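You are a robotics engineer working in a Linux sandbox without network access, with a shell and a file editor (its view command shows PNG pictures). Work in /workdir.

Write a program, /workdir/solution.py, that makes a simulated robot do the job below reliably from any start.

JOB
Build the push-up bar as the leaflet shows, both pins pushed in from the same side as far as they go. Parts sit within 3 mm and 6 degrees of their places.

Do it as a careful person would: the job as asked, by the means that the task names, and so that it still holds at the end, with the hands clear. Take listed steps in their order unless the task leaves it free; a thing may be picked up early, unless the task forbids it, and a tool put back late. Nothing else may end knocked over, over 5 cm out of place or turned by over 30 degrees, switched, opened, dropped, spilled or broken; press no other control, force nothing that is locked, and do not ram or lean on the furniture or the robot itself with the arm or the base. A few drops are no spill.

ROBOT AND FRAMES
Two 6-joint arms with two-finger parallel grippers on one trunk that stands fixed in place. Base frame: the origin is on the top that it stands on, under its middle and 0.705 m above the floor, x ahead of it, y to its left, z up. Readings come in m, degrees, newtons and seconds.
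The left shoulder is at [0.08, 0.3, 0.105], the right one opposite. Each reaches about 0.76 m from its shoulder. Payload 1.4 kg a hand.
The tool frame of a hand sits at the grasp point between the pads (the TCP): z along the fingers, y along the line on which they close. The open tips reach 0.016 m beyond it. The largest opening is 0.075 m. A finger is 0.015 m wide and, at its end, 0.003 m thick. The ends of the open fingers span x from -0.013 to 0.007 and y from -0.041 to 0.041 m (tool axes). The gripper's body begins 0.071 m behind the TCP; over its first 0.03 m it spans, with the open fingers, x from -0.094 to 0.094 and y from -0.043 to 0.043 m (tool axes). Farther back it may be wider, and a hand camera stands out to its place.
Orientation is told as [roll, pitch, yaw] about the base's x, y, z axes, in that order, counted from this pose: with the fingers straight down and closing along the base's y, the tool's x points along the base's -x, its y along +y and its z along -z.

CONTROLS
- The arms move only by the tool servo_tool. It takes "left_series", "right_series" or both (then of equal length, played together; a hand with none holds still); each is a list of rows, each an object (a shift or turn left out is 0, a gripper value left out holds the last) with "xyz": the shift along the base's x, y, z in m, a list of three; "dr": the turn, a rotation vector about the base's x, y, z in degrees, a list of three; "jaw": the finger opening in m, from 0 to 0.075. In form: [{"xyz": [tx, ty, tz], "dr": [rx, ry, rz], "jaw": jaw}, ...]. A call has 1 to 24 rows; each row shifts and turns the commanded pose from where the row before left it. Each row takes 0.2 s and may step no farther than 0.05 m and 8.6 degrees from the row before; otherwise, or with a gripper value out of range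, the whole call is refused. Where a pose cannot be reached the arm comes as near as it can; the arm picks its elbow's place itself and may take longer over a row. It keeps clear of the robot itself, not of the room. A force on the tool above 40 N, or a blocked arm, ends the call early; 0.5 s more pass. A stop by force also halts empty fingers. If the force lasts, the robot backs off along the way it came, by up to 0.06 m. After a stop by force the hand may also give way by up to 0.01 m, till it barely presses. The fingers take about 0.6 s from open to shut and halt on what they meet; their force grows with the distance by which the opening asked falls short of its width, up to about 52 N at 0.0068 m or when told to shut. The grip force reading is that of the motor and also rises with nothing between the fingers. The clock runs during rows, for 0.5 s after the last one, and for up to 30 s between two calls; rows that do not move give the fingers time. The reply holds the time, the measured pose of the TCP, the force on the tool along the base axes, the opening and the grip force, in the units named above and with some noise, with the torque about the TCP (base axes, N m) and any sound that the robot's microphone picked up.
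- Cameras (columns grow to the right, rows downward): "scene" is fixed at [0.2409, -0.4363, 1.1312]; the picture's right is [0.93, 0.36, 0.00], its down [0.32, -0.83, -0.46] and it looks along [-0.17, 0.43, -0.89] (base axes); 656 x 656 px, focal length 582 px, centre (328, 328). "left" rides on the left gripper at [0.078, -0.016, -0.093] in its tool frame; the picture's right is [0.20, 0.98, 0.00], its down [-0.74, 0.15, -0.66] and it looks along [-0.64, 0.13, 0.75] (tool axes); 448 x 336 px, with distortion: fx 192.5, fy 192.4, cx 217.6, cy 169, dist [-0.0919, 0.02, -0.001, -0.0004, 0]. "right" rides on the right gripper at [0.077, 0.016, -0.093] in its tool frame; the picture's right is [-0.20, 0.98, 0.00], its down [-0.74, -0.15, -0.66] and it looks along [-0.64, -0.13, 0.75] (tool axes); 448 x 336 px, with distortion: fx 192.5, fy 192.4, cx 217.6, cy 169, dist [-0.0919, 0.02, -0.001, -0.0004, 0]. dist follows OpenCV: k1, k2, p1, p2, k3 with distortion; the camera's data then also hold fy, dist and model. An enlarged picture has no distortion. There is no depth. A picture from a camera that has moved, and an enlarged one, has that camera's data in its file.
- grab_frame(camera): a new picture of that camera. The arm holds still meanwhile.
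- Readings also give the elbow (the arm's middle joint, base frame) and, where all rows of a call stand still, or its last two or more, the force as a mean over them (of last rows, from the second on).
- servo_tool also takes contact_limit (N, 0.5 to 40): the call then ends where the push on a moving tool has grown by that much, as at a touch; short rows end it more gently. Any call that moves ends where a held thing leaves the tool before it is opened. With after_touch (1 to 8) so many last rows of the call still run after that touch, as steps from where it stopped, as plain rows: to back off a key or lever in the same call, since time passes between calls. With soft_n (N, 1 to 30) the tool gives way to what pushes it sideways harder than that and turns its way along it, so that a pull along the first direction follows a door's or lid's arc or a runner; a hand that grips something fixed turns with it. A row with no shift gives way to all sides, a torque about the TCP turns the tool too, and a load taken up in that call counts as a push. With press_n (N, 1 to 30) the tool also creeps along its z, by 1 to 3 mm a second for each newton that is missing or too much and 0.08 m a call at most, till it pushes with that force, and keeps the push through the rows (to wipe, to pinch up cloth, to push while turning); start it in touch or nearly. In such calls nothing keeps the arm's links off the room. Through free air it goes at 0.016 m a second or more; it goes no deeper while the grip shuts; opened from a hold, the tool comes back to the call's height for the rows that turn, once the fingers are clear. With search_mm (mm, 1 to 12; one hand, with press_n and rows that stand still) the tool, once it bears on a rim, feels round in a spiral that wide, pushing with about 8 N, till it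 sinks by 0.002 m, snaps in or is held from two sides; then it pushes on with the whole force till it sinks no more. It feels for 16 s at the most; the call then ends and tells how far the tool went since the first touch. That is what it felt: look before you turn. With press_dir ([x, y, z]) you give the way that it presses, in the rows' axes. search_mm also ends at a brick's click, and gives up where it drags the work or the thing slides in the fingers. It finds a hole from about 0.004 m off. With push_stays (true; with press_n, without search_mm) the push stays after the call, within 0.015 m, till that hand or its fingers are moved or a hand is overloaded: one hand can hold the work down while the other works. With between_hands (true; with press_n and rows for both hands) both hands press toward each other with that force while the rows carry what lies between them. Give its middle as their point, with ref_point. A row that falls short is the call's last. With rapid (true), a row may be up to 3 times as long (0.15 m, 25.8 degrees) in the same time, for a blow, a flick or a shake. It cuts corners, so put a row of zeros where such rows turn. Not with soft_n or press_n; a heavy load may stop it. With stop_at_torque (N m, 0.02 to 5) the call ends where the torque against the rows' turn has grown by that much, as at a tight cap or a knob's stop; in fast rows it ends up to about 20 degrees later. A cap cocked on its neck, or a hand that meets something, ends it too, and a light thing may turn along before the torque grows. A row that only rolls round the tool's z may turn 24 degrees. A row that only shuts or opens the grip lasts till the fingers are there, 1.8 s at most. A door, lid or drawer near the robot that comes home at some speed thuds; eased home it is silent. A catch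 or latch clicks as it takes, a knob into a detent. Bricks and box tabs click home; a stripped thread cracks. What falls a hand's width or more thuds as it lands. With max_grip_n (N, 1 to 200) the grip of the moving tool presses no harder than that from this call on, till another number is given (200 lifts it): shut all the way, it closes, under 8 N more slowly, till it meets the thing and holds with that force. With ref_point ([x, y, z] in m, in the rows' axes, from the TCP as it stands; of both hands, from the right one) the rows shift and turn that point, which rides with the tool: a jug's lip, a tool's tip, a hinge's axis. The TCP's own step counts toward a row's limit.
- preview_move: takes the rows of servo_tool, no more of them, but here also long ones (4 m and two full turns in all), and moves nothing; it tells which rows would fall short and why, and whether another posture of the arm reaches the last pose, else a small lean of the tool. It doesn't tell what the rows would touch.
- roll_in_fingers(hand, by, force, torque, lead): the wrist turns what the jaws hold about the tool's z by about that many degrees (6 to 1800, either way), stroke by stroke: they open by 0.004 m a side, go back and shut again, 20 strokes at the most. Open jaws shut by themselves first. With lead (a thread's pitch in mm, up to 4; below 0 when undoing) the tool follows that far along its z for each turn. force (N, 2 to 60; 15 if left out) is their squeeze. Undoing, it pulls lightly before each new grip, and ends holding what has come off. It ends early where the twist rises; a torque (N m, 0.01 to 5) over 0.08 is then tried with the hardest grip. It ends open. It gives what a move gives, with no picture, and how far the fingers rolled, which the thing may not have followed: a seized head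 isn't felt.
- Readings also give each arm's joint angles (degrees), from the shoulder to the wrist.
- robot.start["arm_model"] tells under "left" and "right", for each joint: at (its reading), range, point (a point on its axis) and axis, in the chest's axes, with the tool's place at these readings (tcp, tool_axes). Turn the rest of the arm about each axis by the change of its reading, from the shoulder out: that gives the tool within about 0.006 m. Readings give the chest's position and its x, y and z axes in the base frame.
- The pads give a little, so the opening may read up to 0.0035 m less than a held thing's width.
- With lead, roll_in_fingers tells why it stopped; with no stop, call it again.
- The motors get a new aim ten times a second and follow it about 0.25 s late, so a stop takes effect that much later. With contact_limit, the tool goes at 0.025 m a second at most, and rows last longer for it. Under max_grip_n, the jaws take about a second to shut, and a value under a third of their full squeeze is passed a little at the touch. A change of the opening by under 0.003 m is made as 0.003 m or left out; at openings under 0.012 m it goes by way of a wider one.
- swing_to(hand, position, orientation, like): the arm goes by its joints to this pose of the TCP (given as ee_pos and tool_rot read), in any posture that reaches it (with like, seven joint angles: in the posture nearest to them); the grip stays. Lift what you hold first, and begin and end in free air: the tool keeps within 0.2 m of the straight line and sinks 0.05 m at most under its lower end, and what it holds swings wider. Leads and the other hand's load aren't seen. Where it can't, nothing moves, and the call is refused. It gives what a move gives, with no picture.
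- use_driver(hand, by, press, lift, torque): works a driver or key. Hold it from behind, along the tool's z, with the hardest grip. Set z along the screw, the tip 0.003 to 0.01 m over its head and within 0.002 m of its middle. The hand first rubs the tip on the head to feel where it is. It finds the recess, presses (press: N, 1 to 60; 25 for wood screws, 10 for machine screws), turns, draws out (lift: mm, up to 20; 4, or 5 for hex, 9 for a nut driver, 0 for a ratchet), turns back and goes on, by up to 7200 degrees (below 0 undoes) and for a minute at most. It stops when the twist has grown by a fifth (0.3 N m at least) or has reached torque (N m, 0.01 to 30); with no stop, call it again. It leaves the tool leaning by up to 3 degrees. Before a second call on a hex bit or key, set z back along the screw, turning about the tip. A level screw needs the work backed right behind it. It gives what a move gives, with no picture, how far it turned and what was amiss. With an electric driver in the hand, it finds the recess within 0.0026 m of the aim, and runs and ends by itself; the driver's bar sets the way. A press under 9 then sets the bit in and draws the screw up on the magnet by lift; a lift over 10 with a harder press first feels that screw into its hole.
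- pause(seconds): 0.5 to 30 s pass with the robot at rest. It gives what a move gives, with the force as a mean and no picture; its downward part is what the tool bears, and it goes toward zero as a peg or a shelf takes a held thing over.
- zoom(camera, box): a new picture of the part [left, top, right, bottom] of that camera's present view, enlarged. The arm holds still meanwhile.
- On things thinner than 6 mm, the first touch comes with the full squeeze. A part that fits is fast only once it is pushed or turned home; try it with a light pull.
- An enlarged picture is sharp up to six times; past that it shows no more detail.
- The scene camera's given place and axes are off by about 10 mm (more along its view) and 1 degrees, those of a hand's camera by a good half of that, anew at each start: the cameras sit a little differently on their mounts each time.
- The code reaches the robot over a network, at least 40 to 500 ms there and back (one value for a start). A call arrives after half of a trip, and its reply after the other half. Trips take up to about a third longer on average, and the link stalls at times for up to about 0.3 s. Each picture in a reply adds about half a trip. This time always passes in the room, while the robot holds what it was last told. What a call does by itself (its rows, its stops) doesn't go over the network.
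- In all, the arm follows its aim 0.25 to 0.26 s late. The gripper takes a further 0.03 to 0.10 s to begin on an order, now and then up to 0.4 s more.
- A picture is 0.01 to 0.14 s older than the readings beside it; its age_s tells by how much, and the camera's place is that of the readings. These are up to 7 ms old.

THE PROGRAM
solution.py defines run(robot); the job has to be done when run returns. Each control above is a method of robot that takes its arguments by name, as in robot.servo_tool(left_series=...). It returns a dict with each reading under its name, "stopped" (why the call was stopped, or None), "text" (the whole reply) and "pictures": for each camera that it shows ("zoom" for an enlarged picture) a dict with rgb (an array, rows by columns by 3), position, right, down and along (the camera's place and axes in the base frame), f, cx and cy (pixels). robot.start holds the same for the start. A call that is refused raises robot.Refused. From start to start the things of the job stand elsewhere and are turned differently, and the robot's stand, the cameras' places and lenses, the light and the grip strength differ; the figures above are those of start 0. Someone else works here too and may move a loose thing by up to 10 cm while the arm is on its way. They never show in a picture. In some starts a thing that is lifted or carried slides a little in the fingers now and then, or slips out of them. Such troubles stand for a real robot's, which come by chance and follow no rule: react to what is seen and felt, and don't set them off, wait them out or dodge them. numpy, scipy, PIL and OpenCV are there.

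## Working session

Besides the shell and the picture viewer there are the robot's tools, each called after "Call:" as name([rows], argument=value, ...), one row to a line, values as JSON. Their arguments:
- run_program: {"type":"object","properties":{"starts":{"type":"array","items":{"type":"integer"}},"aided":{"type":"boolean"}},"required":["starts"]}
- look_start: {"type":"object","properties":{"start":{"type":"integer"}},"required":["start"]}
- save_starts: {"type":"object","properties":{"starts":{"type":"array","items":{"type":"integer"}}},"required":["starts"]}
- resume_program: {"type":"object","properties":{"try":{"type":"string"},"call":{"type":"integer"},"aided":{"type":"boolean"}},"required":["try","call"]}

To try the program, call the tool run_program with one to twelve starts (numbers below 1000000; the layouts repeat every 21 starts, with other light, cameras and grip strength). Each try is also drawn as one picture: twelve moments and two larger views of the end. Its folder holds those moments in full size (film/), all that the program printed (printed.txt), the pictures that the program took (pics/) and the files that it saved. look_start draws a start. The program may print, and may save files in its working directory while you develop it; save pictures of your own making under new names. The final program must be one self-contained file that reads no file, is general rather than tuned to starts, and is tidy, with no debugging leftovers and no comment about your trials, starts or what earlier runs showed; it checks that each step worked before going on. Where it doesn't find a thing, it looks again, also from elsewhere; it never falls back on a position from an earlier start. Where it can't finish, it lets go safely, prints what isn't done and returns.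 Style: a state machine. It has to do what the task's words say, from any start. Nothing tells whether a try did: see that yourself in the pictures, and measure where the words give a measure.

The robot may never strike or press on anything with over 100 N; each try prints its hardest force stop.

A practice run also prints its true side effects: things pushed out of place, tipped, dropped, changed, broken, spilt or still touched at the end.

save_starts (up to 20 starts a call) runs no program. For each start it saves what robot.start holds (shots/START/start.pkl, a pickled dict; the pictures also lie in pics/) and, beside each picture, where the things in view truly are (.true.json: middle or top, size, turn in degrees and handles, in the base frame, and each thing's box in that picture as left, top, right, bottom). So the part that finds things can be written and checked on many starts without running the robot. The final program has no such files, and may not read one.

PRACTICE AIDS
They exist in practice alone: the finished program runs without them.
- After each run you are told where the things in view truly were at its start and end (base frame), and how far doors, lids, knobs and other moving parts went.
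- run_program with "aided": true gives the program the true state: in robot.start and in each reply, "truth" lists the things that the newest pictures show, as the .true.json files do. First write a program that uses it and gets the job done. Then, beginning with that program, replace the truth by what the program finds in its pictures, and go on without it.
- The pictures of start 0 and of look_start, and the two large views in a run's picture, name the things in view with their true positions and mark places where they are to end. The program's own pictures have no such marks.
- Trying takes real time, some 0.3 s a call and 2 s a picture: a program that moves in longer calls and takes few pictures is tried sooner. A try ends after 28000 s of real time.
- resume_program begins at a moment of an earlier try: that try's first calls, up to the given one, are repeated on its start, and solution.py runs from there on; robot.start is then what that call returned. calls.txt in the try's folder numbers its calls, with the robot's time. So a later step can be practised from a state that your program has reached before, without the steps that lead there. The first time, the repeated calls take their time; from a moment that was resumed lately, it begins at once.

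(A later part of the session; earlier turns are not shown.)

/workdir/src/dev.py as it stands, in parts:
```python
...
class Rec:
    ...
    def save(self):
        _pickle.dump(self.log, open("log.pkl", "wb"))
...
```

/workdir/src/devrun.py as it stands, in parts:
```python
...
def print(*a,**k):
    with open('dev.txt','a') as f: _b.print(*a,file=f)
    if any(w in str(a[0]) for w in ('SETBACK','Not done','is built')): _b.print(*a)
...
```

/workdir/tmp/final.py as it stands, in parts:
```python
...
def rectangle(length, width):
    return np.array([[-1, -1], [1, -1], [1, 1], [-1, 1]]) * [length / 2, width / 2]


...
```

Call:
run_program(starts=[210,212,215,216,225,226,227,228,229,233,237,249])

```text
start 210: the program ran to its end; ended at 538 s after 338 calls; force stops 0; side effects: none; picture: runs/031_start210/film.png
truly, at the start (base frame, m): bar sole middle [0.178, -0.058, 0.012], turned 48.0 degrees; grip bar middle [0.44, 0.164, 0.022], turned 33.0 degrees; bar upright middle [0.292, 0.2, 0.063], turned 33.0 degrees; locking pin middle [0.414, 0.278, 0.041], turned 33.0 degrees; bar upright middle [0.351, 0.238, 0.063], turned 33.0 degrees; locking pin middle [0.469, 0.314, 0.041], turned 33.0 degrees; bar tray middle [0.41, 0.211, 0.014], turned 33.0 degrees; coffee pad middle [0.371, 0.513, 0.018], turned 135.0 degrees; coffee pad middle [0.371, 0.513, 0.006], turned 135.0 degrees; coffee mill middle [0.516, 0.502, 0.083], turned 45.0 degrees; coffee mill drawer middle [0.532, 0.486, 0.032], slid to 0.0 (shut 0.0, open 0.075); coffee mill crank middle [0.564, 0.549, 0.198], turned to 0.0 degrees (shut 0.0, open 360.0); coffee dripper middle [0.333, 0.626, 0.159], turned -55.0 degrees; coffee carafe middle [0.335, 0.623, 0.058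], turned -55.0 degrees; cup of coffee beans middle [0.544, 0.629, 0.035], turned 135.0 degrees
truly, at the end (base frame, m): bar sole middle [0.178, -0.058, 0.012], turned 48.0 degrees; grip bar middle [0.178, -0.057, 0.102], turned -132.0 degrees; bar upright middle [0.107, -0.135, 0.066], turned -133.0 degrees; locking pin middle [0.112, -0.139, 0.101], turned -133.0 degrees; bar upright middle [0.249, 0.021, 0.066], turned 48.0 degrees; locking pin middle [0.253, 0.016, 0.101], turned -132.0 degrees; coffee dripper middle [0.333, 0.626, 0.159], turned -55.0 degrees; coffee carafe middle [0.335, 0.623, 0.058], turned -55.0 degrees; coffee pad middle [0.371, 0.513, 0.018], turned 135.0 degrees; coffee pad middle [0.371, 0.513, 0.006], turned 135.0 degrees; coffee mill crank middle [0.564, 0.549, 0.198], turned to 0.0 degrees (shut 0.0, open 360.0); coffee mill middle [0.516, 0.502, 0.083], turned 45.0 degrees; coffee mill drawer middle [0.532, 0.486, 0.032], slid to 0.0 (shut 0.0, open 0.075); cup of coffee beans middle [0.544, 0.629, 0.035], turned 135.0 degrees; bar tray middle [0.411, 0.211, 0.014], turned 33.0 degrees
truly, parts that move: coffee mill drawer slides from 0 (shut) to 75 (open) mm: 0 at the start, 0 to 0 on the way, 0 at the end; coffee mill crank turns from 0 (shut) to 360 (open) degrees: 0 at the start, 0 to 0 on the way, 0 at the end
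The push-up bar is built, with both pins pushed home from the same side.

start 212: the program ran to its end; ended at 510 s after 316 calls; force stops 0; side effects: none; picture: runs/031_start212/film.png
truly, at the start (base frame, m): bar sole middle [0.24, 0.066, 0.012], turned 74.0 degrees; grip bar middle [0.518, 0.231, 0.022], turned 45.0 degrees; bar upright middle [0.366, 0.235, 0.063], turned 45.0 degrees; locking pin middle [0.469, 0.337, 0.041], turned 45.0 degrees; bar upright middle [0.416, 0.284, 0.063], turned 45.0 degrees; locking pin middle [0.515, 0.383, 0.041], turned 45.0 degrees; bar tray middle [0.479, 0.27, 0.014], turned 45.0 degrees; coffee pad middle [0.442, 0.583, 0.018], turned 135.0 degrees; coffee pad middle [0.442, 0.583, 0.006], turned 135.0 degrees; coffee mill middle [0.587, 0.573, 0.083], turned 45.0 degrees; coffee mill crank middle [0.634, 0.62, 0.198], turned to 0.0 degrees (shut 0.0, open 360.0); coffee dripper middle [0.404, 0.696, 0.159], turned -55.0 degrees; coffee carafe middle [0.406, 0.693, 0.058], turned -55.0 degrees
truly, at the end (base frame, m): bar sole middle [0.24, 0.066, 0.012], turned 74.0 degrees; grip bar middle [0.24, 0.066, 0.102], turned -106.0 degrees; bar upright middle [0.21, -0.035, 0.066], turned -106.0 degrees; locking pin middle [0.216, -0.036, 0.101], turned -106.0 degrees; bar upright middle [0.27, 0.167, 0.066], turned 74.0 degrees; locking pin middle [0.276, 0.165, 0.101], turned -106.0 degrees; coffee dripper middle [0.404, 0.696, 0.159], turned -55.0 degrees; coffee pad middle [0.442, 0.583, 0.018], turned 135.0 degrees; coffee carafe middle [0.406, 0.693, 0.058], turned -55.0 degrees; coffee pad middle [0.442, 0.583, 0.006], turned 135.0 degrees; coffee mill middle [0.587, 0.573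, 0.083], turned 45.0 degrees; bar tray middle [0.48, 0.27, 0.014], turned 45.0 degrees; coffee mill crank middle [0.634, 0.62, 0.198], turned to 0.0 degrees (shut 0.0, open 360.0)
truly, parts that move: coffee mill crank turns from 0 (shut) to 360 (open) degrees: 0 at the start, 0 to 0 on the way, 0 at the end; coffee mill drawer slides from 0 (shut) to 75 (open) mm: 0 at the start, 0 to 0 on the way, 0 at the end
The push-up bar is built, with both pins pushed home from the same side.

start 215: the program ran to its end; ended at 666 s after 418 calls; force stops 0; side effects: none; picture: runs/031_start215/film.png
truly, at the start (base frame, m): bar sole middle [0.16, -0.044, 0.012], turned 35.0 degrees; grip bar middle [0.451, 0.163, 0.022], turned 50.0 degrees; bar upright middle [0.3, 0.153, 0.063], turned 50.0 degrees; locking pin middle [0.393, 0.264, 0.041], turned 50.0 degrees; bar upright middle [0.345, 0.207, 0.063], turned 50.0 degrees; locking pin middle [0.435, 0.314, 0.041], turned 50.0 degrees; bar tray middle [0.409, 0.198, 0.014], turned 50.0 degrees; coffee pad middle [0.371, 0.513, 0.018], turned 135.0 degrees; coffee pad middle [0.371, 0.513, 0.006], turned 135.0 degrees; coffee mill drawer middle [0.532, 0.486, 0.032], slid to 0.0 (shut 0.0, open 0.075); coffee mill middle [0.516, 0.502, 0.083], turned 45.0 degrees; coffee mill crank middle [0.564, 0.549, 0.198], turned to 0.0 degrees (shut 0.0, open 360.0); coffee carafe middle [0.335, 0.623, 0.058], turned -55.0 degrees; cup of coffee beans middle [0.544, 0.629, 0.035], turned 135.0 degrees; mug middle [0.662, 0.583, 0.046], turned -75.0 degrees
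truly, at the end (base frame, m): bar sole middle [0.16, -0.045, 0.012], turned 35.0 degrees; grip bar middle [0.159, -0.044, 0.102], turned -145.0 degrees; bar upright middle [0.074, -0.105, 0.066], turned -145.0 degrees; locking pin middle [0.077, -0.11, 0.101], turned 35.0 degrees; bar upright middle [0.245, 0.016, 0.066], turned 35.0 degrees; locking pin middle [0.249, 0.012, 0.101], turned -145.0 degrees; coffee carafe middle [0.335, 0.623, 0.058], turned -55.0 degrees; coffee pad middle [0.371, 0.513, 0.018], turned 135.0 degrees; coffee pad middle [0.371, 0.513, 0.006], turned 135.0 degrees; coffee mill crank middle [0.564, 0.549, 0.198], turned to 0.0 degrees (shut 0.0, open 360.0); coffee mill middle [0.516, 0.502, 0.083], turned 45.0 degrees; coffee mill drawer middle [0.532, 0.486, 0.032], slid to 0.0 (shut 0.0, open 0.075); cup of coffee beans middle [0.544, 0.629, 0.035], turned 135.0 degrees; bar tray middle [0.41, 0.198, 0.014], turned 50.0 degrees
truly, parts that move: coffee mill drawer slides from 0 (shut) to 75 (open) mm: 0 at the start, 0 to 0 on the way, 0 at the end; coffee mill crank turns from 0 (shut) to 360 (open) degrees: 0 at the start, 0 to 0 on the way, 0 at the end
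The push-up bar is built, with both pins pushed home from the same side.

start 216: the program ran to its end; ended at 608 s after 364 calls; force stops 0; side effects: none; picture: runs/031_start216/film.png
truly, at the start (base frame, m): bar sole middle [0.183, 0.0, 0.012], turned 45.0 degrees; grip bar middle [0.462, 0.158, 0.022], turned 47.0 degrees; bar upright middle [0.31, 0.157, 0.063], turned 47.0 degrees; locking pin middle [0.409, 0.263, 0.041], turned 47.0 degrees; bar upright middle [0.358, 0.208, 0.063], turned 47.0 degrees; locking pin middle [0.453, 0.31, 0.041], turned 47.0 degrees; bar tray middle [0.422, 0.196, 0.014], turned 47.0 degrees; coffee pad middle [0.371, 0.513, 0.018], turned 135.0 degrees; coffee pad middle [0.371, 0.513, 0.006], turned 135.0 degrees; coffee mill middle [0.516, 0.502, 0.083], turned 45.0 degrees; coffee mill drawer middle [0.532, 0.486, 0.032], slid to 0.0 (shut 0.0, open 0.075); coffee mill crank middle [0.564, 0.549, 0.198], turned to 0.0 degrees (shut 0.0, open 360.0); coffee dripper middle [0.333, 0.626, 0.159], turned -55.0 degrees; coffee carafe middle [0.335, 0.623, 0.058], turned -55.0 degrees; cup of coffee beans middle [0.544, 0.629, 0.035], turned 135.0 degrees; mug middle [0.662, 0.583, 0.046], turned -75.0 degrees
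truly, at the end (base frame, m): bar sole middle [0.183, 0.0, 0.012], turned 45.0 degrees; grip bar middle [0.182, 0.0, 0.102], turned 45.0 degrees; bar upright middle [0.108, -0.074, 0.066], turned -135.0 degrees; locking pin middle [0.113, -0.079, 0.101], turned 45.0 degrees; bar upright middle [0.257, 0.074, 0.066], turned 45.0 degrees; locking pin middle [0.261, 0.07, 0.101], turned -135.0 degrees; coffee dripper middle [0.333, 0.626, 0.159], turned -55.0 degrees; coffee carafe middle [0.335, 0.623, 0.058], turned -55.0 degrees; coffee pad middle [0.371, 0.513, 0.018], turned 135.0 degrees; coffee pad middle [0.371, 0.513, 0.006], turned 135.0 degrees; coffee mill crank middle [0.564, 0.549, 0.198], turned to 0.0 degrees (shut 0.0, open 360.0); coffee mill middle [0.516, 0.502, 0.083], turned 45.0 degrees; coffee mill drawer middle [0.532, 0.486, 0.032], slid to 0.0 (shut 0.0, open 0.075); cup of coffee beans middle [0.544, 0.629, 0.035], turned 135.0 degrees; bar tray middle [0.42, 0.198, 0.014], turned 47.0 degrees
truly, parts that move: coffee mill drawer slides from 0 (shut) to 75 (open) mm: 0 at the start, 0 to 0 on the way, 0 at the end; coffee mill crank turns from 0 (shut) to 360 (open) degrees: 0 at the start, 0 to 0 on the way, 0 at the end
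The push-up bar is built, with both pins pushed home from the same side.

start 225: the program ran to its end; ended at 492 s after 315 calls; force stops 0; side effects: none; picture: runs/031_start225/film.png
truly, at the start (base frame, m): bar sole middle [0.175, -0.031, 0.012], turned 47.0 degrees; grip bar middle [0.445, 0.173, 0.022], turned 41.0 degrees; bar upright middle [0.294, 0.186, 0.063], turned 41.0 degrees; locking pin middle [0.402, 0.282, 0.041], turned 41.0 degrees; bar upright middle [0.346, 0.232, 0.063], turned 41.0 degrees; locking pin middle [0.451, 0.325, 0.041], turned 41.0 degrees; bar tray middle [0.409, 0.214, 0.014], turned 41.0 degrees; coffee pad middle [0.371, 0.513, 0.018], turned 135.0 degrees; coffee pad middle [0.371, 0.513, 0.006], turned 135.0 degrees; coffee mill middle [0.516, 0.502, 0.083], turned 45.0 degrees; coffee mill crank middle [0.564, 0.549, 0.198], turned to 0.0 degrees (shut 0.0, open 360.0); coffee dripper middle [0.333, 0.626, 0.159], turned -55.0 degrees; coffee carafe middle [0.335, 0.623, 0.058], turned -55.0 degrees; cup of coffee beans middle [0.544, 0.629, 0.035], turned 135.0 degrees
truly, at the end (base frame, m): bar sole middle [0.175, -0.031, 0.012], turned 47.0 degrees; grip bar middle [0.174, -0.031, 0.102], turned 47.0 degrees; bar upright middle [0.103, -0.108, 0.066], turned -133.0 degrees; locking pin middle [0.107, -0.112, 0.101], turned 47.0 degrees; bar upright middle [0.246, 0.046, 0.066], turned 47.0 degrees; locking pin middle [0.251, 0.041, 0.101], turned -133.0 degrees; coffee dripper middle [0.333, 0.626, 0.159], turned -55.0 degrees; coffee carafe middle [0.335, 0.623, 0.058], turned -55.0 degrees; coffee pad middle [0.371, 0.513, 0.018], turned 135.0 degrees; coffee pad middle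 [0.371, 0.513, 0.006], turned 135.0 degrees; coffee mill crank middle [0.564, 0.549, 0.198], turned to 0.0 degrees (shut 0.0, open 360.0); coffee mill middle [0.516, 0.502, 0.083], turned 45.0 degrees
truly, parts that move: coffee mill crank turns from 0 (shut) to 360 (open) degrees: 0 at the start, 0 to 0 on the way, 0 at the end; coffee mill drawer slides from 0 (shut) to 75 (open) mm: 0 at the start, 0 to 0 on the way, 0 at the end
The push-up bar is built, with both pins pushed home from the same side.

start 226: the program ran to its end; ended at 568 s after 331 calls; force stops 0; side effects: none; picture: runs/031_start226/film.png
truly, at the start (base frame, m): bar sole middle [0.235, 0.0, 0.012], turned 38.0 degrees; grip bar middle [0.483, 0.196, 0.022], turned 45.0 degrees; bar upright middle [0.331, 0.199, 0.063], turned 45.0 degrees; locking pin middle [0.433, 0.302, 0.041], turned 45.0 degrees; bar upright middle [0.378, 0.248, 0.064], turned 45.0 degrees; locking pin middle [0.479, 0.348, 0.041], turned 45.0 degrees; bar tray middle [0.444, 0.235, 0.014], turned 45.0 degrees; coffee pad middle [0.407, 0.548, 0.018], turned 135.0 degrees; coffee pad middle [0.407, 0.548, 0.006], turned 135.0 degrees; coffee mill middle [0.552, 0.537, 0.083], turned 45.0 degrees; coffee mill drawer middle [0.567, 0.522, 0.032], slid to 0.0 (shut 0.0, open 0.075); coffee mill crank middle [0.599, 0.585, 0.198], turned to 0.0 degrees (shut 0.0, open 360.0); coffee dripper middle [0.368, 0.661, 0.159], turned -55.0 degrees; coffee carafe middle [0.37, 0.658, 0.058], turned -55.0 degrees; cup of coffee beans middle [0.58, 0.665, 0.035], turned 135.0 degrees
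truly, at the end (base frame, m): bar sole middle [0.235, 0.0, 0.012], turned 38.0 degrees; grip bar middle [0.234, 0.001, 0.102], turned 38.0 degrees; bar upright middle [0.151, -0.064, 0.066], turned -142.0 degrees; locking pin middle [0.155, -0.069, 0.101], turned 38.0 degrees; bar upright middle [0.318, 0.065, 0.066], turned 37.0 degrees; locking pin middle [0.321, 0.06, 0.101], turned 37.0 degrees; coffee dripper middle [0.368, 0.661, 0.159], turned -55.0 degrees; coffee carafe middle [0.37, 0.658, 0.058], turned -55.0 degrees; coffee pad middle [0.407, 0.548, 0.018], turned 135.0 degrees; coffee pad middle [0.407, 0.548, 0.006], turned 135.0 degrees; coffee mill middle [0.552, 0.537, 0.083], turned 45.0 degrees; coffee mill crank middle [0.599, 0.585, 0.198], turned to 0.0 degrees (shut 0.0, open 360.0); coffee mill drawer middle [0.567, 0.522, 0.032], slid to 0.0 (shut 0.0, open 0.075); bar tray middle [0.444, 0.235, 0.014], turned 45.0 degrees; cup of coffee beans middle [0.58, 0.665, 0.035], turned 135.0 degrees
truly, parts that move: coffee mill drawer slides from 0 (shut) to 75 (open) mm: 0 at the start, 0 to 0 on the way, 0 at the end; coffee mill crank turns from 0 (shut) to 360 (open) degrees: 0 at the start, 0 to 0 on the way, 0 at the end
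The push-up bar is built, with both pins pushed home from the same side.

start 227: the program ran to its end; ended at 905 s after 441 calls; force stops 0; side effects: none; picture: runs/031_start227/film.png
truly, at the start (base frame, m): bar sole middle [0.152, -0.072, 0.012], turned 26.0 degrees; grip bar middle [0.44, 0.168, 0.022], turned 43.0 degrees; bar upright middle [0.288, 0.177, 0.063], turned 43.0 degrees; locking pin middle [0.395, 0.276, 0.041], turned 43.0 degrees; bar upright middle [0.34, 0.225, 0.063], turned 43.0 degrees; locking pin middle [0.443, 0.32, 0.041], turned 43.0 degrees; bar tray middle [0.403, 0.208, 0.014], turned 43.0 degrees; coffee pad middle [0.371, 0.513, 0.018], turned 135.0 degrees; coffee pad middle [0.371, 0.513, 0.006], turned 135.0 degrees; coffee mill middle [0.516, 0.502, 0.083], turned 45.0 degrees; coffee mill crank middle [0.564, 0.549, 0.198], turned to 0.0 degrees (shut 0.0, open 360.0); coffee dripper middle [0.333, 0.626, 0.159], turned -55.0 degrees; coffee carafe middle [0.335, 0.623, 0.058], turned -55.0 degrees; cup of coffee beans middle [0.544, 0.629, 0.035], turned 135.0 degrees; mug middle [0.662, 0.583, 0.046], turned -75.0 degrees
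truly, at the end (base frame, m): bar sole middle [0.152, -0.072, 0.012], turned 26.0 degrees; grip bar middle [0.152, -0.071, 0.102], turned 26.0 degrees; bar upright middle [0.058, -0.118, 0.066], turned -154.0 degrees; locking pin middle [0.061, -0.123, 0.101], turned 26.0 degrees; bar upright middle [0.246, -0.025, 0.066], turned 26.0 degrees; locking pin middle [0.249, -0.031, 0.101], turned 26.0 degrees; coffee dripper middle [0.333, 0.626, 0.159], turned -55.0 degrees; coffee carafe middle [0.335, 0.623, 0.058], turned -55.0 degrees; coffee pad middle [0.371, 0.513, 0.018], turned 135.0 degrees; coffee pad middle [0.371, 0.513, 0.006], turned 135.0 degrees; coffee mill crank middle [0.564, 0.549, 0.198], turned to 0.0 degrees (shut 0.0, open 360.0); coffee mill middle [0.516, 0.502, 0.083], turned 45.0 degrees; coffee mill drawer middle [0.532, 0.486, 0.032], slid to 0.0 (shut 0.0, open 0.075); cup of coffee beans middle [0.544, 0.629, 0.035], turned 135.0 degrees; bar tray middle [0.403, 0.208, 0.014], turned 43.0 degrees; kitchen scale middle [0.488, 0.785, 0.009], turned 45.0 degrees
truly, parts that move: coffee mill crank turns from 0 (shut) to 360 (open) degrees: 0 at the start, 0 to 0 on the way, 0 at the end; coffee mill drawer slides from 0 (shut) to 75 (open) mm: 0 at the start, 0 to 0 on the way, 0 at the end
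The push-up bar is built, with both pins pushed home from the same side.

start 228: the program ran to its end; ended at 477 s after 319 calls; force stops 0; side effects: none; picture: runs/031_start228/film.png
truly, at the start (base frame, m): bar sole middle [0.151, -0.054, 0.012], turned 30.0 degrees; grip bar middle [0.463, 0.156, 0.022], turned 38.0 degrees; bar upright middle [0.312, 0.177, 0.063], turned 38.0 degrees; locking pin middle [0.426, 0.267, 0.041], turned 38.0 degrees; bar upright middle [0.367, 0.221, 0.063], turned 38.0 degrees; locking pin middle [0.477, 0.308, 0.041], turned 38.0 degrees; bar tray middle [0.429, 0.199, 0.014], turned 38.0 degrees; coffee pad middle [0.371, 0.513, 0.018], turned 135.0 degrees; coffee pad middle [0.371, 0.513, 0.006], turned 135.0 degrees; coffee mill middle [0.516, 0.502, 0.083], turned 45.0 degrees; coffee mill drawer middle [0.532, 0.486, 0.032], slid to 0.0 (shut 0.0, open 0.075); coffee mill crank middle [0.564, 0.549, 0.198], turned to 0.0 degrees (shut 0.0, open 360.0); coffee dripper middle [0.333, 0.626, 0.159], turned -55.0 degrees; coffee carafe middle [0.335, 0.623, 0.058], turned -55.0 degrees; cup of coffee beans middle [0.544, 0.629, 0.035], turned 135.0 degrees
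truly, at the end (base frame, m): bar sole middle [0.151, -0.054, 0.012], turned 30.0 degrees; grip bar middle [0.151, -0.053, 0.102], turned 30.0 degrees; bar upright middle [0.06, -0.106, 0.066], turned -150.0 degrees; locking pin middle [0.063, -0.112, 0.101], turned -150.0 degrees; bar upright middle [0.241, 0.0, 0.066], turned 30.0 degrees; locking pin middle [0.244, -0.005, 0.101], turned -150.0 degrees; coffee dripper middle [0.333, 0.626, 0.159], turned -55.0 degrees; coffee carafe middle [0.335, 0.623, 0.058], turned -55.0 degrees; coffee pad middle [0.371, 0.513, 0.018], turned 135.0 degrees; coffee pad middle [0.371, 0.513, 0.006], turned 135.0 degrees; coffee mill crank middle [0.564, 0.549, 0.198], turned to 0.0 degrees (shut 0.0, open 360.0); coffee mill middle [0.516, 0.502, 0.083], turned 45.0 degrees
truly, parts that move: coffee mill drawer slides from 0 (shut) to 75 (open) mm: 0 at the start, 0 to 0 on the way, 0 at the end; coffee mill crank turns from 0 (shut) to 360 (open) degrees: 0 at the start, 0 to 0 on the way, 0 at the end
The push-up bar is built, with both pins pushed home from the same side.

start 229: the program ran to its end; ended at 788 s after 519 calls; force stops 0; side effects: none; picture: runs/031_start229/film.png
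truly, at the start (base frame, m): bar sole middle [0.218, 0.035, 0.012], turned 32.0 degrees; grip bar middle [0.518, 0.231, 0.022], turned 45.0 degrees; bar upright middle [0.366, 0.235, 0.063], turned 45.0 degrees; locking pin middle [0.469, 0.337, 0.041], turned 45.0 degrees; bar upright middle [0.416, 0.284, 0.063], turned 45.0 degrees; locking pin middle [0.515, 0.383, 0.041], turned 45.0 degrees; bar tray middle [0.479, 0.27, 0.014], turned 45.0 degrees; coffee pad middle [0.442, 0.583, 0.018], turned 135.0 degrees; coffee pad middle [0.442, 0.583, 0.006], turned 135.0 degrees; coffee mill middle [0.587, 0.573, 0.083], turned 45.0 degrees; coffee mill drawer middle [0.603, 0.557, 0.032], slid to 0.0 (shut 0.0, open 0.075); coffee mill crank middle [0.634, 0.62, 0.198], turned to 0.0 degrees (shut 0.0, open 360.0); coffee carafe middle [0.406, 0.693, 0.058], turned -55.0 degrees
truly, at the end (base frame, m): bar sole middle [0.218, 0.035, 0.012], turned 32.0 degrees; grip bar middle [0.217, 0.035, 0.102], turned 32.0 degrees; bar upright middle [0.129, -0.021, 0.066], turned -148.0 degrees; locking pin middle [0.132, -0.026, 0.101], turned 32.0 degrees; bar upright middle [0.307, 0.091, 0.066], turned 32.0 degrees; locking pin middle [0.31, 0.086, 0.101], turned -148.0 degrees; coffee carafe middle [0.406, 0.693, 0.058], turned -55.0 degrees; coffee pad middle [0.442, 0.583, 0.018], turned 135.0 degrees; coffee pad middle [0.442, 0.583, 0.006], turned 135.0 degrees; coffee mill middle [0.587, 0.573, 0.083], turned 45.0 degrees; coffee mill crank middle [0.634, 0.62, 0.198], turned to 0.0 degrees (shut 0.0, open 360.0); bar tray middle [0.479, 0.27, 0.014], turned 45.0 degrees; coffee mill drawer middle [0.603, 0.557, 0.032], slid to 0.0 (shut 0.0, open 0.075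)
truly, parts that move: coffee mill drawer slides from 0 (shut) to 75 (open) mm: 0 at the start, 0 to 0 on the way, 0 at the end; coffee mill crank turns from 0 (shut) to 360 (open) degrees: 0 at the start, 0 to 0 on the way, 0 at the end
The push-up bar is built, with both pins pushed home from the same side.

start 233: the program ran to its end; ended at 645 s after 362 calls; force stops 0; side effects: none; picture: runs/031_start233/film.png
truly, at the start (base frame, m): bar sole middle [0.24, 0.066, 0.012], turned 74.0 degrees; grip bar middle [0.518, 0.231, 0.022], turned 45.0 degrees; bar upright middle [0.366, 0.235, 0.063], turned 45.0 degrees; locking pin middle [0.469, 0.337, 0.041], turned 45.0 degrees; bar upright middle [0.416, 0.284, 0.063], turned 45.0 degrees; locking pin middle [0.515, 0.383, 0.041], turned 45.0 degrees; bar tray middle [0.479, 0.27, 0.014], turned 45.0 degrees; coffee pad middle [0.442, 0.583, 0.018], turned 135.0 degrees; coffee pad middle [0.442, 0.583, 0.006], turned 135.0 degrees; coffee mill middle [0.587, 0.573, 0.083], turned 45.0 degrees; coffee mill crank middle [0.634, 0.62, 0.198], turned to 0.0 degrees (shut 0.0, open 360.0); coffee carafe middle [0.406, 0.693, 0.058], turned -55.0 degrees
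truly, at the end (base frame, m): bar sole middle [0.24, 0.066, 0.012], turned 74.0 degrees; grip bar middle [0.24, 0.066, 0.102], turned -106.0 degrees; bar upright middle [0.211, -0.034, 0.066], turned -106.0 degrees; locking pin middle [0.216, -0.036, 0.101], turned -106.0 degrees; bar upright middle [0.27, 0.167, 0.066], turned 74.0 degrees; locking pin middle [0.276, 0.165, 0.101], turned -106.0 degrees; coffee pad middle [0.442, 0.583, 0.018], turned 135.0 degrees; coffee carafe middle [0.406, 0.693, 0.058], turned -55.0 degrees; coffee pad middle [0.442, 0.583, 0.006], turned 135.0 degrees; coffee mill middle [0.587, 0.573, 0.083], turned 45.0 degrees; bar tray middle [0.478, 0.272, 0.014], turned 45.0 degrees; coffee mill crank middle [0.634, 0.62, 0.198], turned to 0.0 degrees (shut 0.0, open 360.0)
truly, parts that move: coffee mill crank turns from 0 (shut) to 360 (open) degrees: 0 at the start, 0 to 0 on the way, 0 at the end; coffee mill drawer slides from 0 (shut) to 75 (open) mm: 0 at the start, 0 to 0 on the way, 0 at the end
The push-up bar is built, with both pins pushed home from the same side.

start 237: the program ran to its end; ended at 778 s after 472 calls; force stops 0; side effects: none; picture: runs/031_start237/film.png
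truly, at the start (base frame, m): bar sole middle [0.183, 0.0, 0.012], turned 45.0 degrees; grip bar middle [0.462, 0.158, 0.022], turned 47.0 degrees; bar upright middle [0.31, 0.157, 0.063], turned 47.0 degrees; locking pin middle [0.409, 0.263, 0.041], turned 47.0 degrees; bar upright middle [0.358, 0.208, 0.063], turned 47.0 degrees; locking pin middle [0.453, 0.31, 0.041], turned 47.0 degrees; bar tray middle [0.422, 0.196, 0.014], turned 47.0 degrees; coffee pad middle [0.371, 0.513, 0.018], turned 135.0 degrees; coffee pad middle [0.371, 0.513, 0.006], turned 135.0 degrees; coffee mill middle [0.516, 0.502, 0.083], turned 45.0 degrees; coffee mill crank middle [0.564, 0.549, 0.198], turned to 0.0 degrees (shut 0.0, open 360.0); coffee dripper middle [0.333, 0.626, 0.159], turned -55.0 degrees; coffee carafe middle [0.335, 0.623, 0.058], turned -55.0 degrees; cup of coffee beans middle [0.544, 0.629, 0.035], turned 135.0 degrees
truly, at the end (base frame, m): bar sole middle [0.183, 0.0, 0.012], turned 45.0 degrees; grip bar middle [0.182, 0.0, 0.102], turned 45.0 degrees; bar upright middle [0.108, -0.074, 0.066], turned -135.0 degrees; locking pin middle [0.113, -0.079, 0.101], turned -135.0 degrees; bar upright middle [0.257, 0.074, 0.066], turned 45.0 degrees; locking pin middle [0.262, 0.07, 0.101], turned 45.0 degrees; coffee dripper middle [0.333, 0.626, 0.159], turned -55.0 degrees; coffee carafe middle [0.335, 0.623, 0.058], turned -55.0 degrees; coffee pad middle [0.371, 0.513, 0.018], turned 135.0 degrees; coffee pad middle [0.371, 0.513, 0.006], turned 135.0 degrees; coffee mill crank middle [0.564, 0.549, 0.198], turned to 0.0 degrees (shut 0.0, open 360.0); coffee mill middle [0.516, 0.502, 0.083], turned 45.0 degrees; coffee mill drawer middle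 [0.532, 0.486, 0.032], slid to 0.0 (shut 0.0, open 0.075)
truly, parts that move: coffee mill crank turns from 0 (shut) to 360 (open) degrees: 0 at the start, 0 to 0 on the way, 0 at the end; coffee mill drawer slides from 0 (shut) to 75 (open) mm: 0 at the start, 0 to 0 on the way, 0 at the end
The push-up bar is built, with both pins pushed home from the same side.

start 249: the program ran to its end; ended at 540 s after 325 calls; force stops 0; side effects: none; picture: runs/031_start249/film.png
truly, at the start (base frame, m): bar sole middle [0.151, -0.054, 0.012], turned 30.0 degrees; grip bar middle [0.463, 0.156, 0.022], turned 38.0 degrees; bar upright middle [0.312, 0.177, 0.063], turned 38.0 degrees; locking pin middle [0.426, 0.267, 0.041], turned 38.0 degrees; bar upright middle [0.367, 0.221, 0.063], turned 38.0 degrees; locking pin middle [0.477, 0.308, 0.041], turned 38.0 degrees; bar tray middle [0.429, 0.199, 0.014], turned 38.0 degrees; coffee pad middle [0.371, 0.513, 0.018], turned 135.0 degrees; coffee mill middle [0.516, 0.502, 0.083], turned 45.0 degrees; coffee pad middle [0.371, 0.513, 0.006], turned 135.0 degrees; coffee mill drawer middle [0.532, 0.486, 0.032], slid to 0.0 (shut 0.0, open 0.075); coffee mill crank middle [0.564, 0.549, 0.198], turned to 0.0 degrees (shut 0.0, open 360.0); coffee dripper middle [0.333, 0.626, 0.159], turned -55.0 degrees; cup of coffee beans middle [0.544, 0.629, 0.035], turned 135.0 degrees
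truly, at the end (base frame, m): bar sole middle [0.151, -0.054, 0.012], turned 30.0 degrees; grip bar middle [0.151, -0.053, 0.102], turned 30.0 degrees; bar upright middle [0.06, -0.106, 0.066], turned -150.0 degrees; locking pin middle [0.063, -0.111, 0.101], turned -150.0 degrees; bar upright middle [0.241, 0.0, 0.066], turned 30.0 degrees; locking pin middle [0.244, -0.005, 0.101], turned 30.0 degrees; coffee dripper middle [0.333, 0.626, 0.159], turned -55.0 degrees; coffee carafe middle [0.335, 0.623, 0.058], turned -55.0 degrees; coffee pad middle [0.371, 0.513, 0.018], turned 135.0 degrees; coffee pad middle [0.371, 0.513, 0.006], turned 135.0 degrees; coffee mill crank middle [0.564, 0.549, 0.198], turned to 0.0 degrees (shut 0.0, open 360.0); coffee mill middle [0.516, 0.502, 0.083], turned 45.0 degrees; coffee mill drawer middle [0.532, 0.486, 0.032], slid to 0.0 (shut 0.0, open 0.075); cup of coffee beans middle [0.544, 0.629, 0.035], turned 135.0 degrees; bar tray middle [0.429, 0.199, 0.014], turned 38.0 degrees
truly, parts that move: coffee mill drawer slides from 0 (shut) to 75 (open) mm: 0 at the start, 0 to 0 on the way, 0 at the end; coffee mill crank turns from 0 (shut) to 360 (open) degrees: 0 at the start, 0 to 0 on the way, 0 at the end
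The push-up bar is built, with both pins pushed home from the same side.
```

```bash
cd /workdir; cat > tmp/m031.py <<'EOF'
import numpy as np, glob, os
E={
210:((.178,-.058),48,(.178,-.057,.102),-132,[((.107,-.135,.066),-133,(.112,-.139,.101)),((.249,.021,.066),48,(.253,.016,.101))]),
212:((.24,.066),74,(.24,.066,.102),-106,[((.21,-.035,.066),-106,(.216,-.036,.101)),((.27,.167,.066),74,(.276,.165,.101))]),
215:((.16,-.045),35,(.159,-.044,.102),-145,[((.074,-.105,.066),-145,(.077,-.11,.101)),((.245,.016,.066),35,(.249,.012,.101))]),
216:((.183,0),45,(.182,0,.102),45,[((.108,-.074,.066),-135,(.113,-.079,.101)),((.257,.074,.066),45,(.261,.07,.101))]),
225:((.175,-.031),47,(.174,-.031,.102),47,[((.103,-.108,.066),-133,(.107,-.112,.101)),((.246,.046,.066),47,(.251,.041,.101))]),
226:((.235,0),38,(.234,.001,.102),38,[((.151,-.064,.066),-142,(.155,-.069,.101)),((.318,.065,.066),37,(.321,.06,.101))]),
227:((.152,-.072),26,(.152,-.071,.102),26,[((.058,-.118,.066),-154,(.061,-.123,.101)),((.246,-.025,.066),26,(.249,-.031,.101))]),
228:((.151,-.054),30,(.151,-.053,.102),30,[((.06,-.106,.066),-150,(.063,-.112,.101)),((.241,0,.066),30,(.244,-.005,.101))]),
229:((.218,.035),32,(.217,.035,.102),32,[((.129,-.021,.066),-148,(.132,-.026,.101)),((.307,.091,.066),32,(.31,.086,.101))]),
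233:((.24,.066),74,(.24,.066,.102),-106,[((.211,-.034,.066),-106,(.216,-.036,.101)),((.27,.167,.066),74,(.276,.165,.101))]),
237:((.183,0),45,(.182,0,.102),45,[((.108,-.074,.066),-135,(.113,-.079,.101)),((.257,.074,.066),45,(.262,.07,.101))]),
249:((.151,-.054),30,(.151,-.053,.102),30,[((.06,-.106,.066),-150,(.063,-.111,.101)),((.241,0,.066),30,(.244,-.005,.101))])}
for k,(s,a,b,ba,ups) in E.items():
    s=np.array(s);r=np.radians(a);x=np.array([np.cos(r),np.sin(r)]);y=np.array([-x[1],x[0]])
    out=f'{k}: bar off {1e3*np.linalg.norm(b[:2]-s):.1f} mm, turn {(ba-a+90)%180-90}'
    for sg,(u,ua,p) in zip((-1,1),ups):
        u=np.array(u);p=np.array(p)
        out+=f' | upright off {1e3*np.linalg.norm(u[:2]-s-sg*.105*x):.1f} turn {(ua-a+90)%180-90} pin {1e3*(p-u)[:2]@y:+.1f}'
    print(out, ' scenes', [os.path.basename(f)[:3] for f in sorted(glob.glob(f'runs/031_start{k}/pics/*_scene.png'))])
EOF
python3 tmp/m031.py; ls runs/031_start210/film
python3 - <<'EOF'
import glob,os
from PIL import Image, ImageDraw
os.chdir('/workdir')
ks=[210,212,215,216,225,226,227,228,229,233,237,249]
w=450
S=Image.new('RGB',(4*w,3*w));d=ImageDraw.Draw(S)
for i,k in enumerate(ks):
    last=sorted(glob.glob(f'runs/031_start{k}/pics/*_scene.png'))[-1]
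    n=int(os.path.basename(last)[:3])
    im=Image.open(f'runs/031_start{k}/pics/{n+1:03d}_zoom.png').convert('RGB');im.thumbnail((w,w))
    S.paste(im,((i%4)*w,(i//4)*w));d.rectangle([(i%4)*w,(i//4)*w,(i%4)*w+30,(i//4)*w+12],fill='black');d.text(((i%4)*w+2,(i//4)*w),str(k),fill='yellow')
S.save('tmp/sb/ends031.png')
EOF
```

```text
210: bar off 1.0 mm, turn 0 | upright off 1.3 turn -1 pin -6.4 | upright off 1.2 turn 0 pin -6.3  scenes ['000', '011', '012', '375']
212: bar off 0.0 mm, turn 0 | upright off 1.1 turn 0 pin -6.0 | upright off 1.1 turn 0 pin -6.3  scenes ['000', '011', '012', '349']
215: bar off 1.4 mm, turn 0 | upright off 0.2 turn 0 pin -5.8 | upright off 1.3 turn 0 pin -5.6  scenes ['000', '011', '012', '132', '348', '458']
216: bar off 1.0 mm, turn 0 | upright off 0.8 turn 0 pin -7.1 | upright off 0.3 turn 0 pin -5.7  scenes ['000', '011', '012', '127', '398']
225: bar off 1.0 mm, turn 0 | upright off 0.4 turn 0 pin -5.7 | upright off 0.6 turn 0 pin -7.1  scenes ['000', '011', '012', '350']
226: bar off 1.4 mm, turn 0 | upright off 1.4 turn 0 pin -6.4 | upright off 0.4 turn -1 pin -5.8  scenes ['000', '011', '012', '366']
227: bar off 1.0 mm, turn 0 | upright off 0.4 turn 0 pin -5.8 | upright off 1.0 turn 0 pin -6.7  scenes ['000', '011', '012', '215', '244', '479']
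228: bar off 1.0 mm, turn 0 | upright off 0.5 turn 0 pin -6.7 | upright off 1.8 turn 0 pin -5.8  scenes ['000', '011', '012', '353']
229: bar off 1.0 mm, turn 0 | upright off 0.4 turn 0 pin -5.8 | upright off 0.4 turn 0 pin -5.8  scenes ['000', '011', '012', '174', '338', '369', '400', '407', '420', '455', '558']
233: bar off 0.0 mm, turn 0 | upright off 0.9 turn 0 pin -5.4 | upright off 1.1 turn 0 pin -6.3  scenes ['000', '011', '012', '146', '401']
237: bar off 1.0 mm, turn 0 | upright off 0.8 turn 0 pin -7.1 | upright off 0.3 turn 0 pin -6.4  scenes ['000', '011', '012', '105', '136', '166', '510']
249: bar off 1.0 mm, turn 0 | upright off 0.5 turn 0 pin -5.8 | upright off 1.8 turn 0 pin -5.8  scenes ['000', '011', '012', '361']
00_0s.png
01_17s.png
02_44s.png
03_79s.png
04_105s.png
05_132s.png
06_167s.png
07_216s.png
08_272s.png
09_377s.png
10_479s.png
11_538s.png
```

View /workdir/tmp/sb/ends031.png

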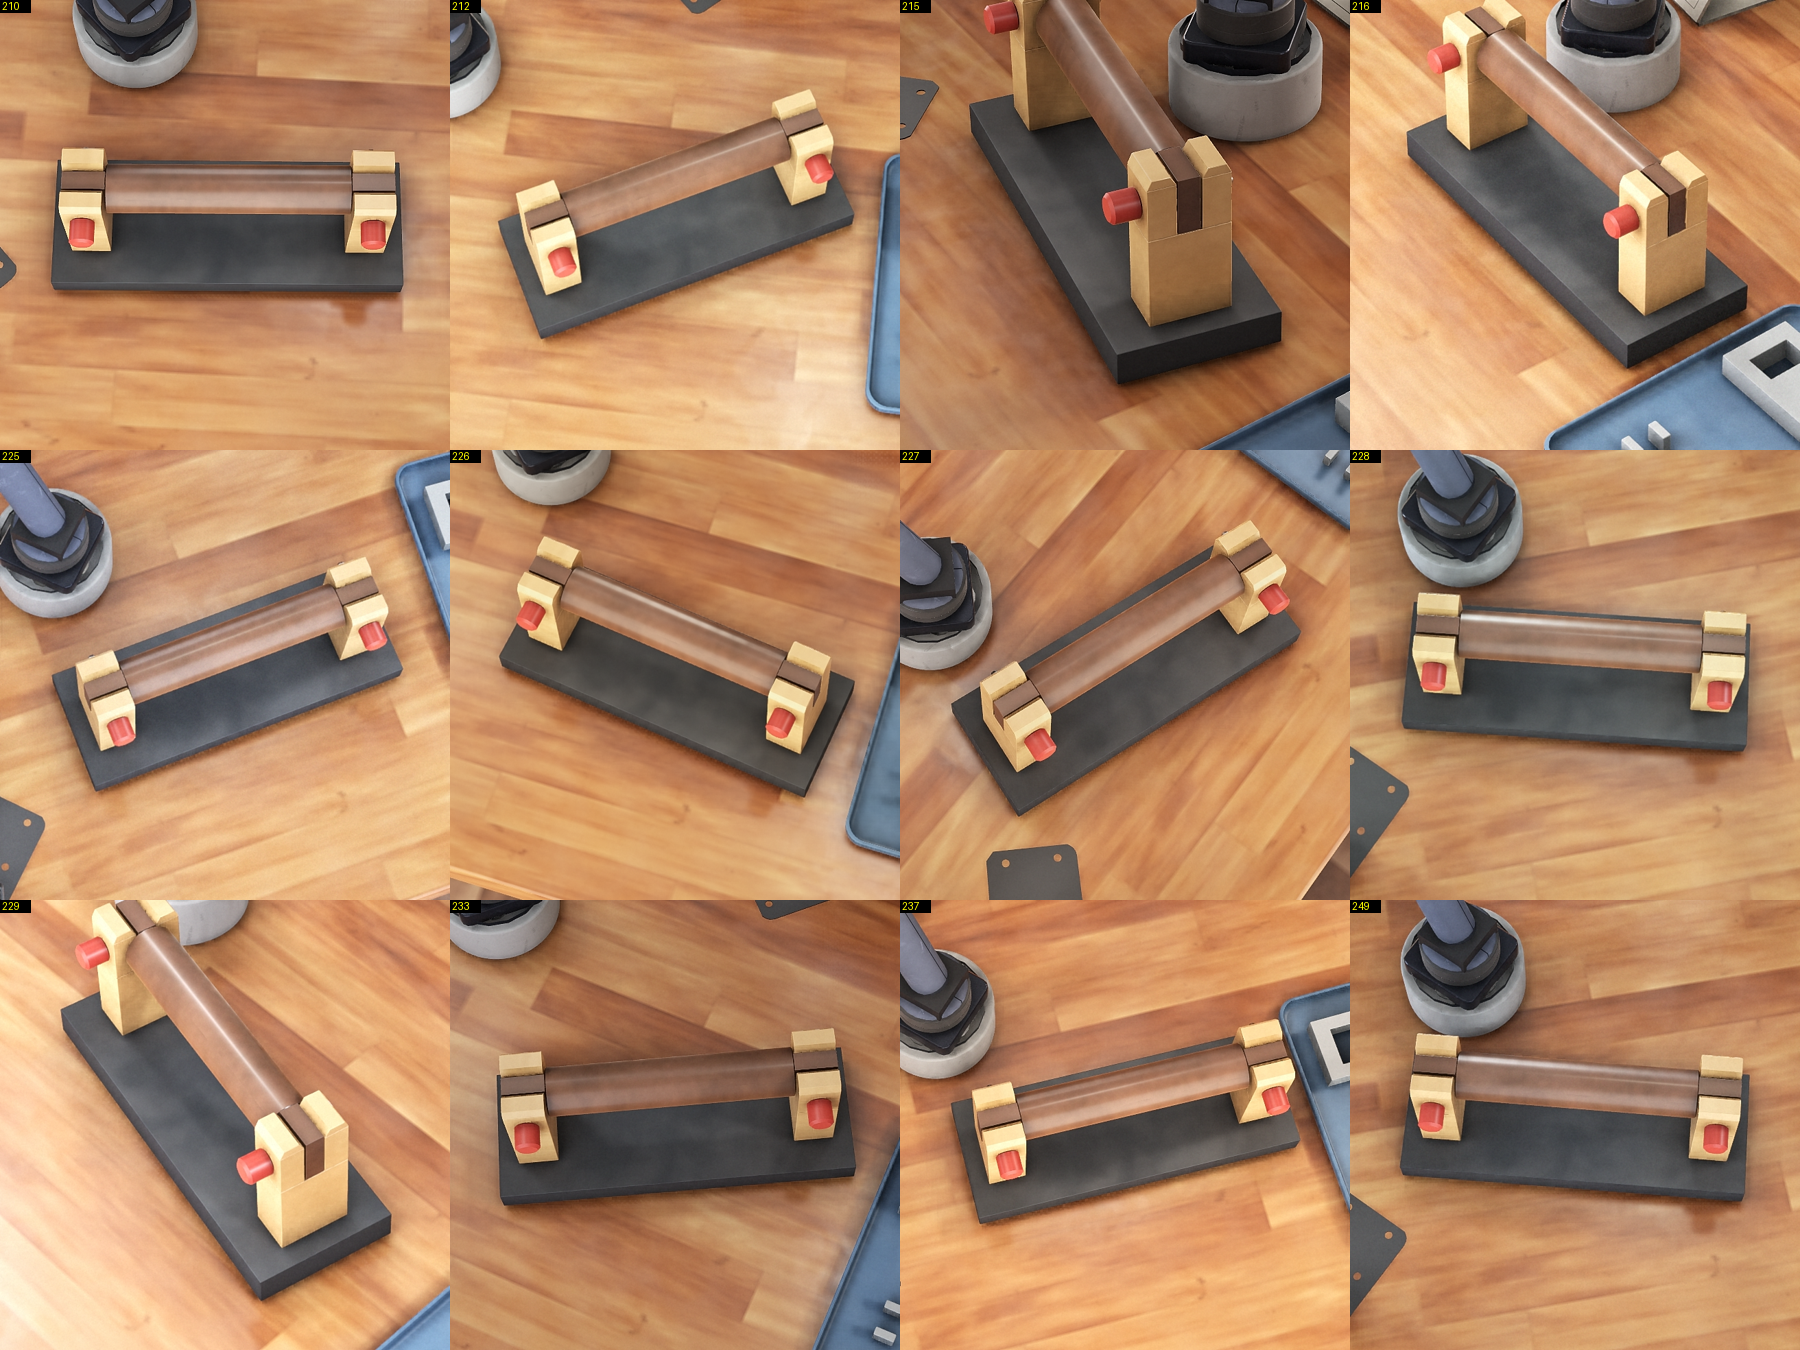

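```bash
cd /workdir; cat > tmp/sheet2.py <<'EOF'
import glob, os
from PIL import Image, ImageDraw
def rows(items,out,w=280,before=4,after=2):
    cols=before+1+after
    S=Image.new('RGB',(cols*w,len(items)*w));d=ImageDraw.Draw(S)
    for r,(k,n) in enumerate(items):
        fs=sorted(glob.glob(f'runs/031_start{k}/pics/*.png'))
        i=[j for j,f in enumerate(fs) if os.path.basename(f)==f'{n:03d}_scene.png'][0]
        for c,f in enumerate(fs[i-before:i+after+1]):
            im=Image.open(f).convert('RGB');im.thumbnail((w,w));x,y=c*w,r*w
            S.paste(im,(x,y));d.rectangle([x,y,x+125,y+12],fill='black');d.text((x+2,y),f'{k} '+os.path.basename(f),fill='yellow')
    S.save(out)
rows([(215,132),(215,348),(216,127),(233,146),(227,215)],'tmp/sb/a.png')
rows([(227,244),(237,105),(237,136),(237,166),(229,174)],'tmp/sb/b.png')
rows([(229,338),(229,369),(229,400),(229,407),(229,420),(229,455)],'tmp/sb/c.png')
EOF
python3 tmp/sheet2.py
```

```text
(no output)
```

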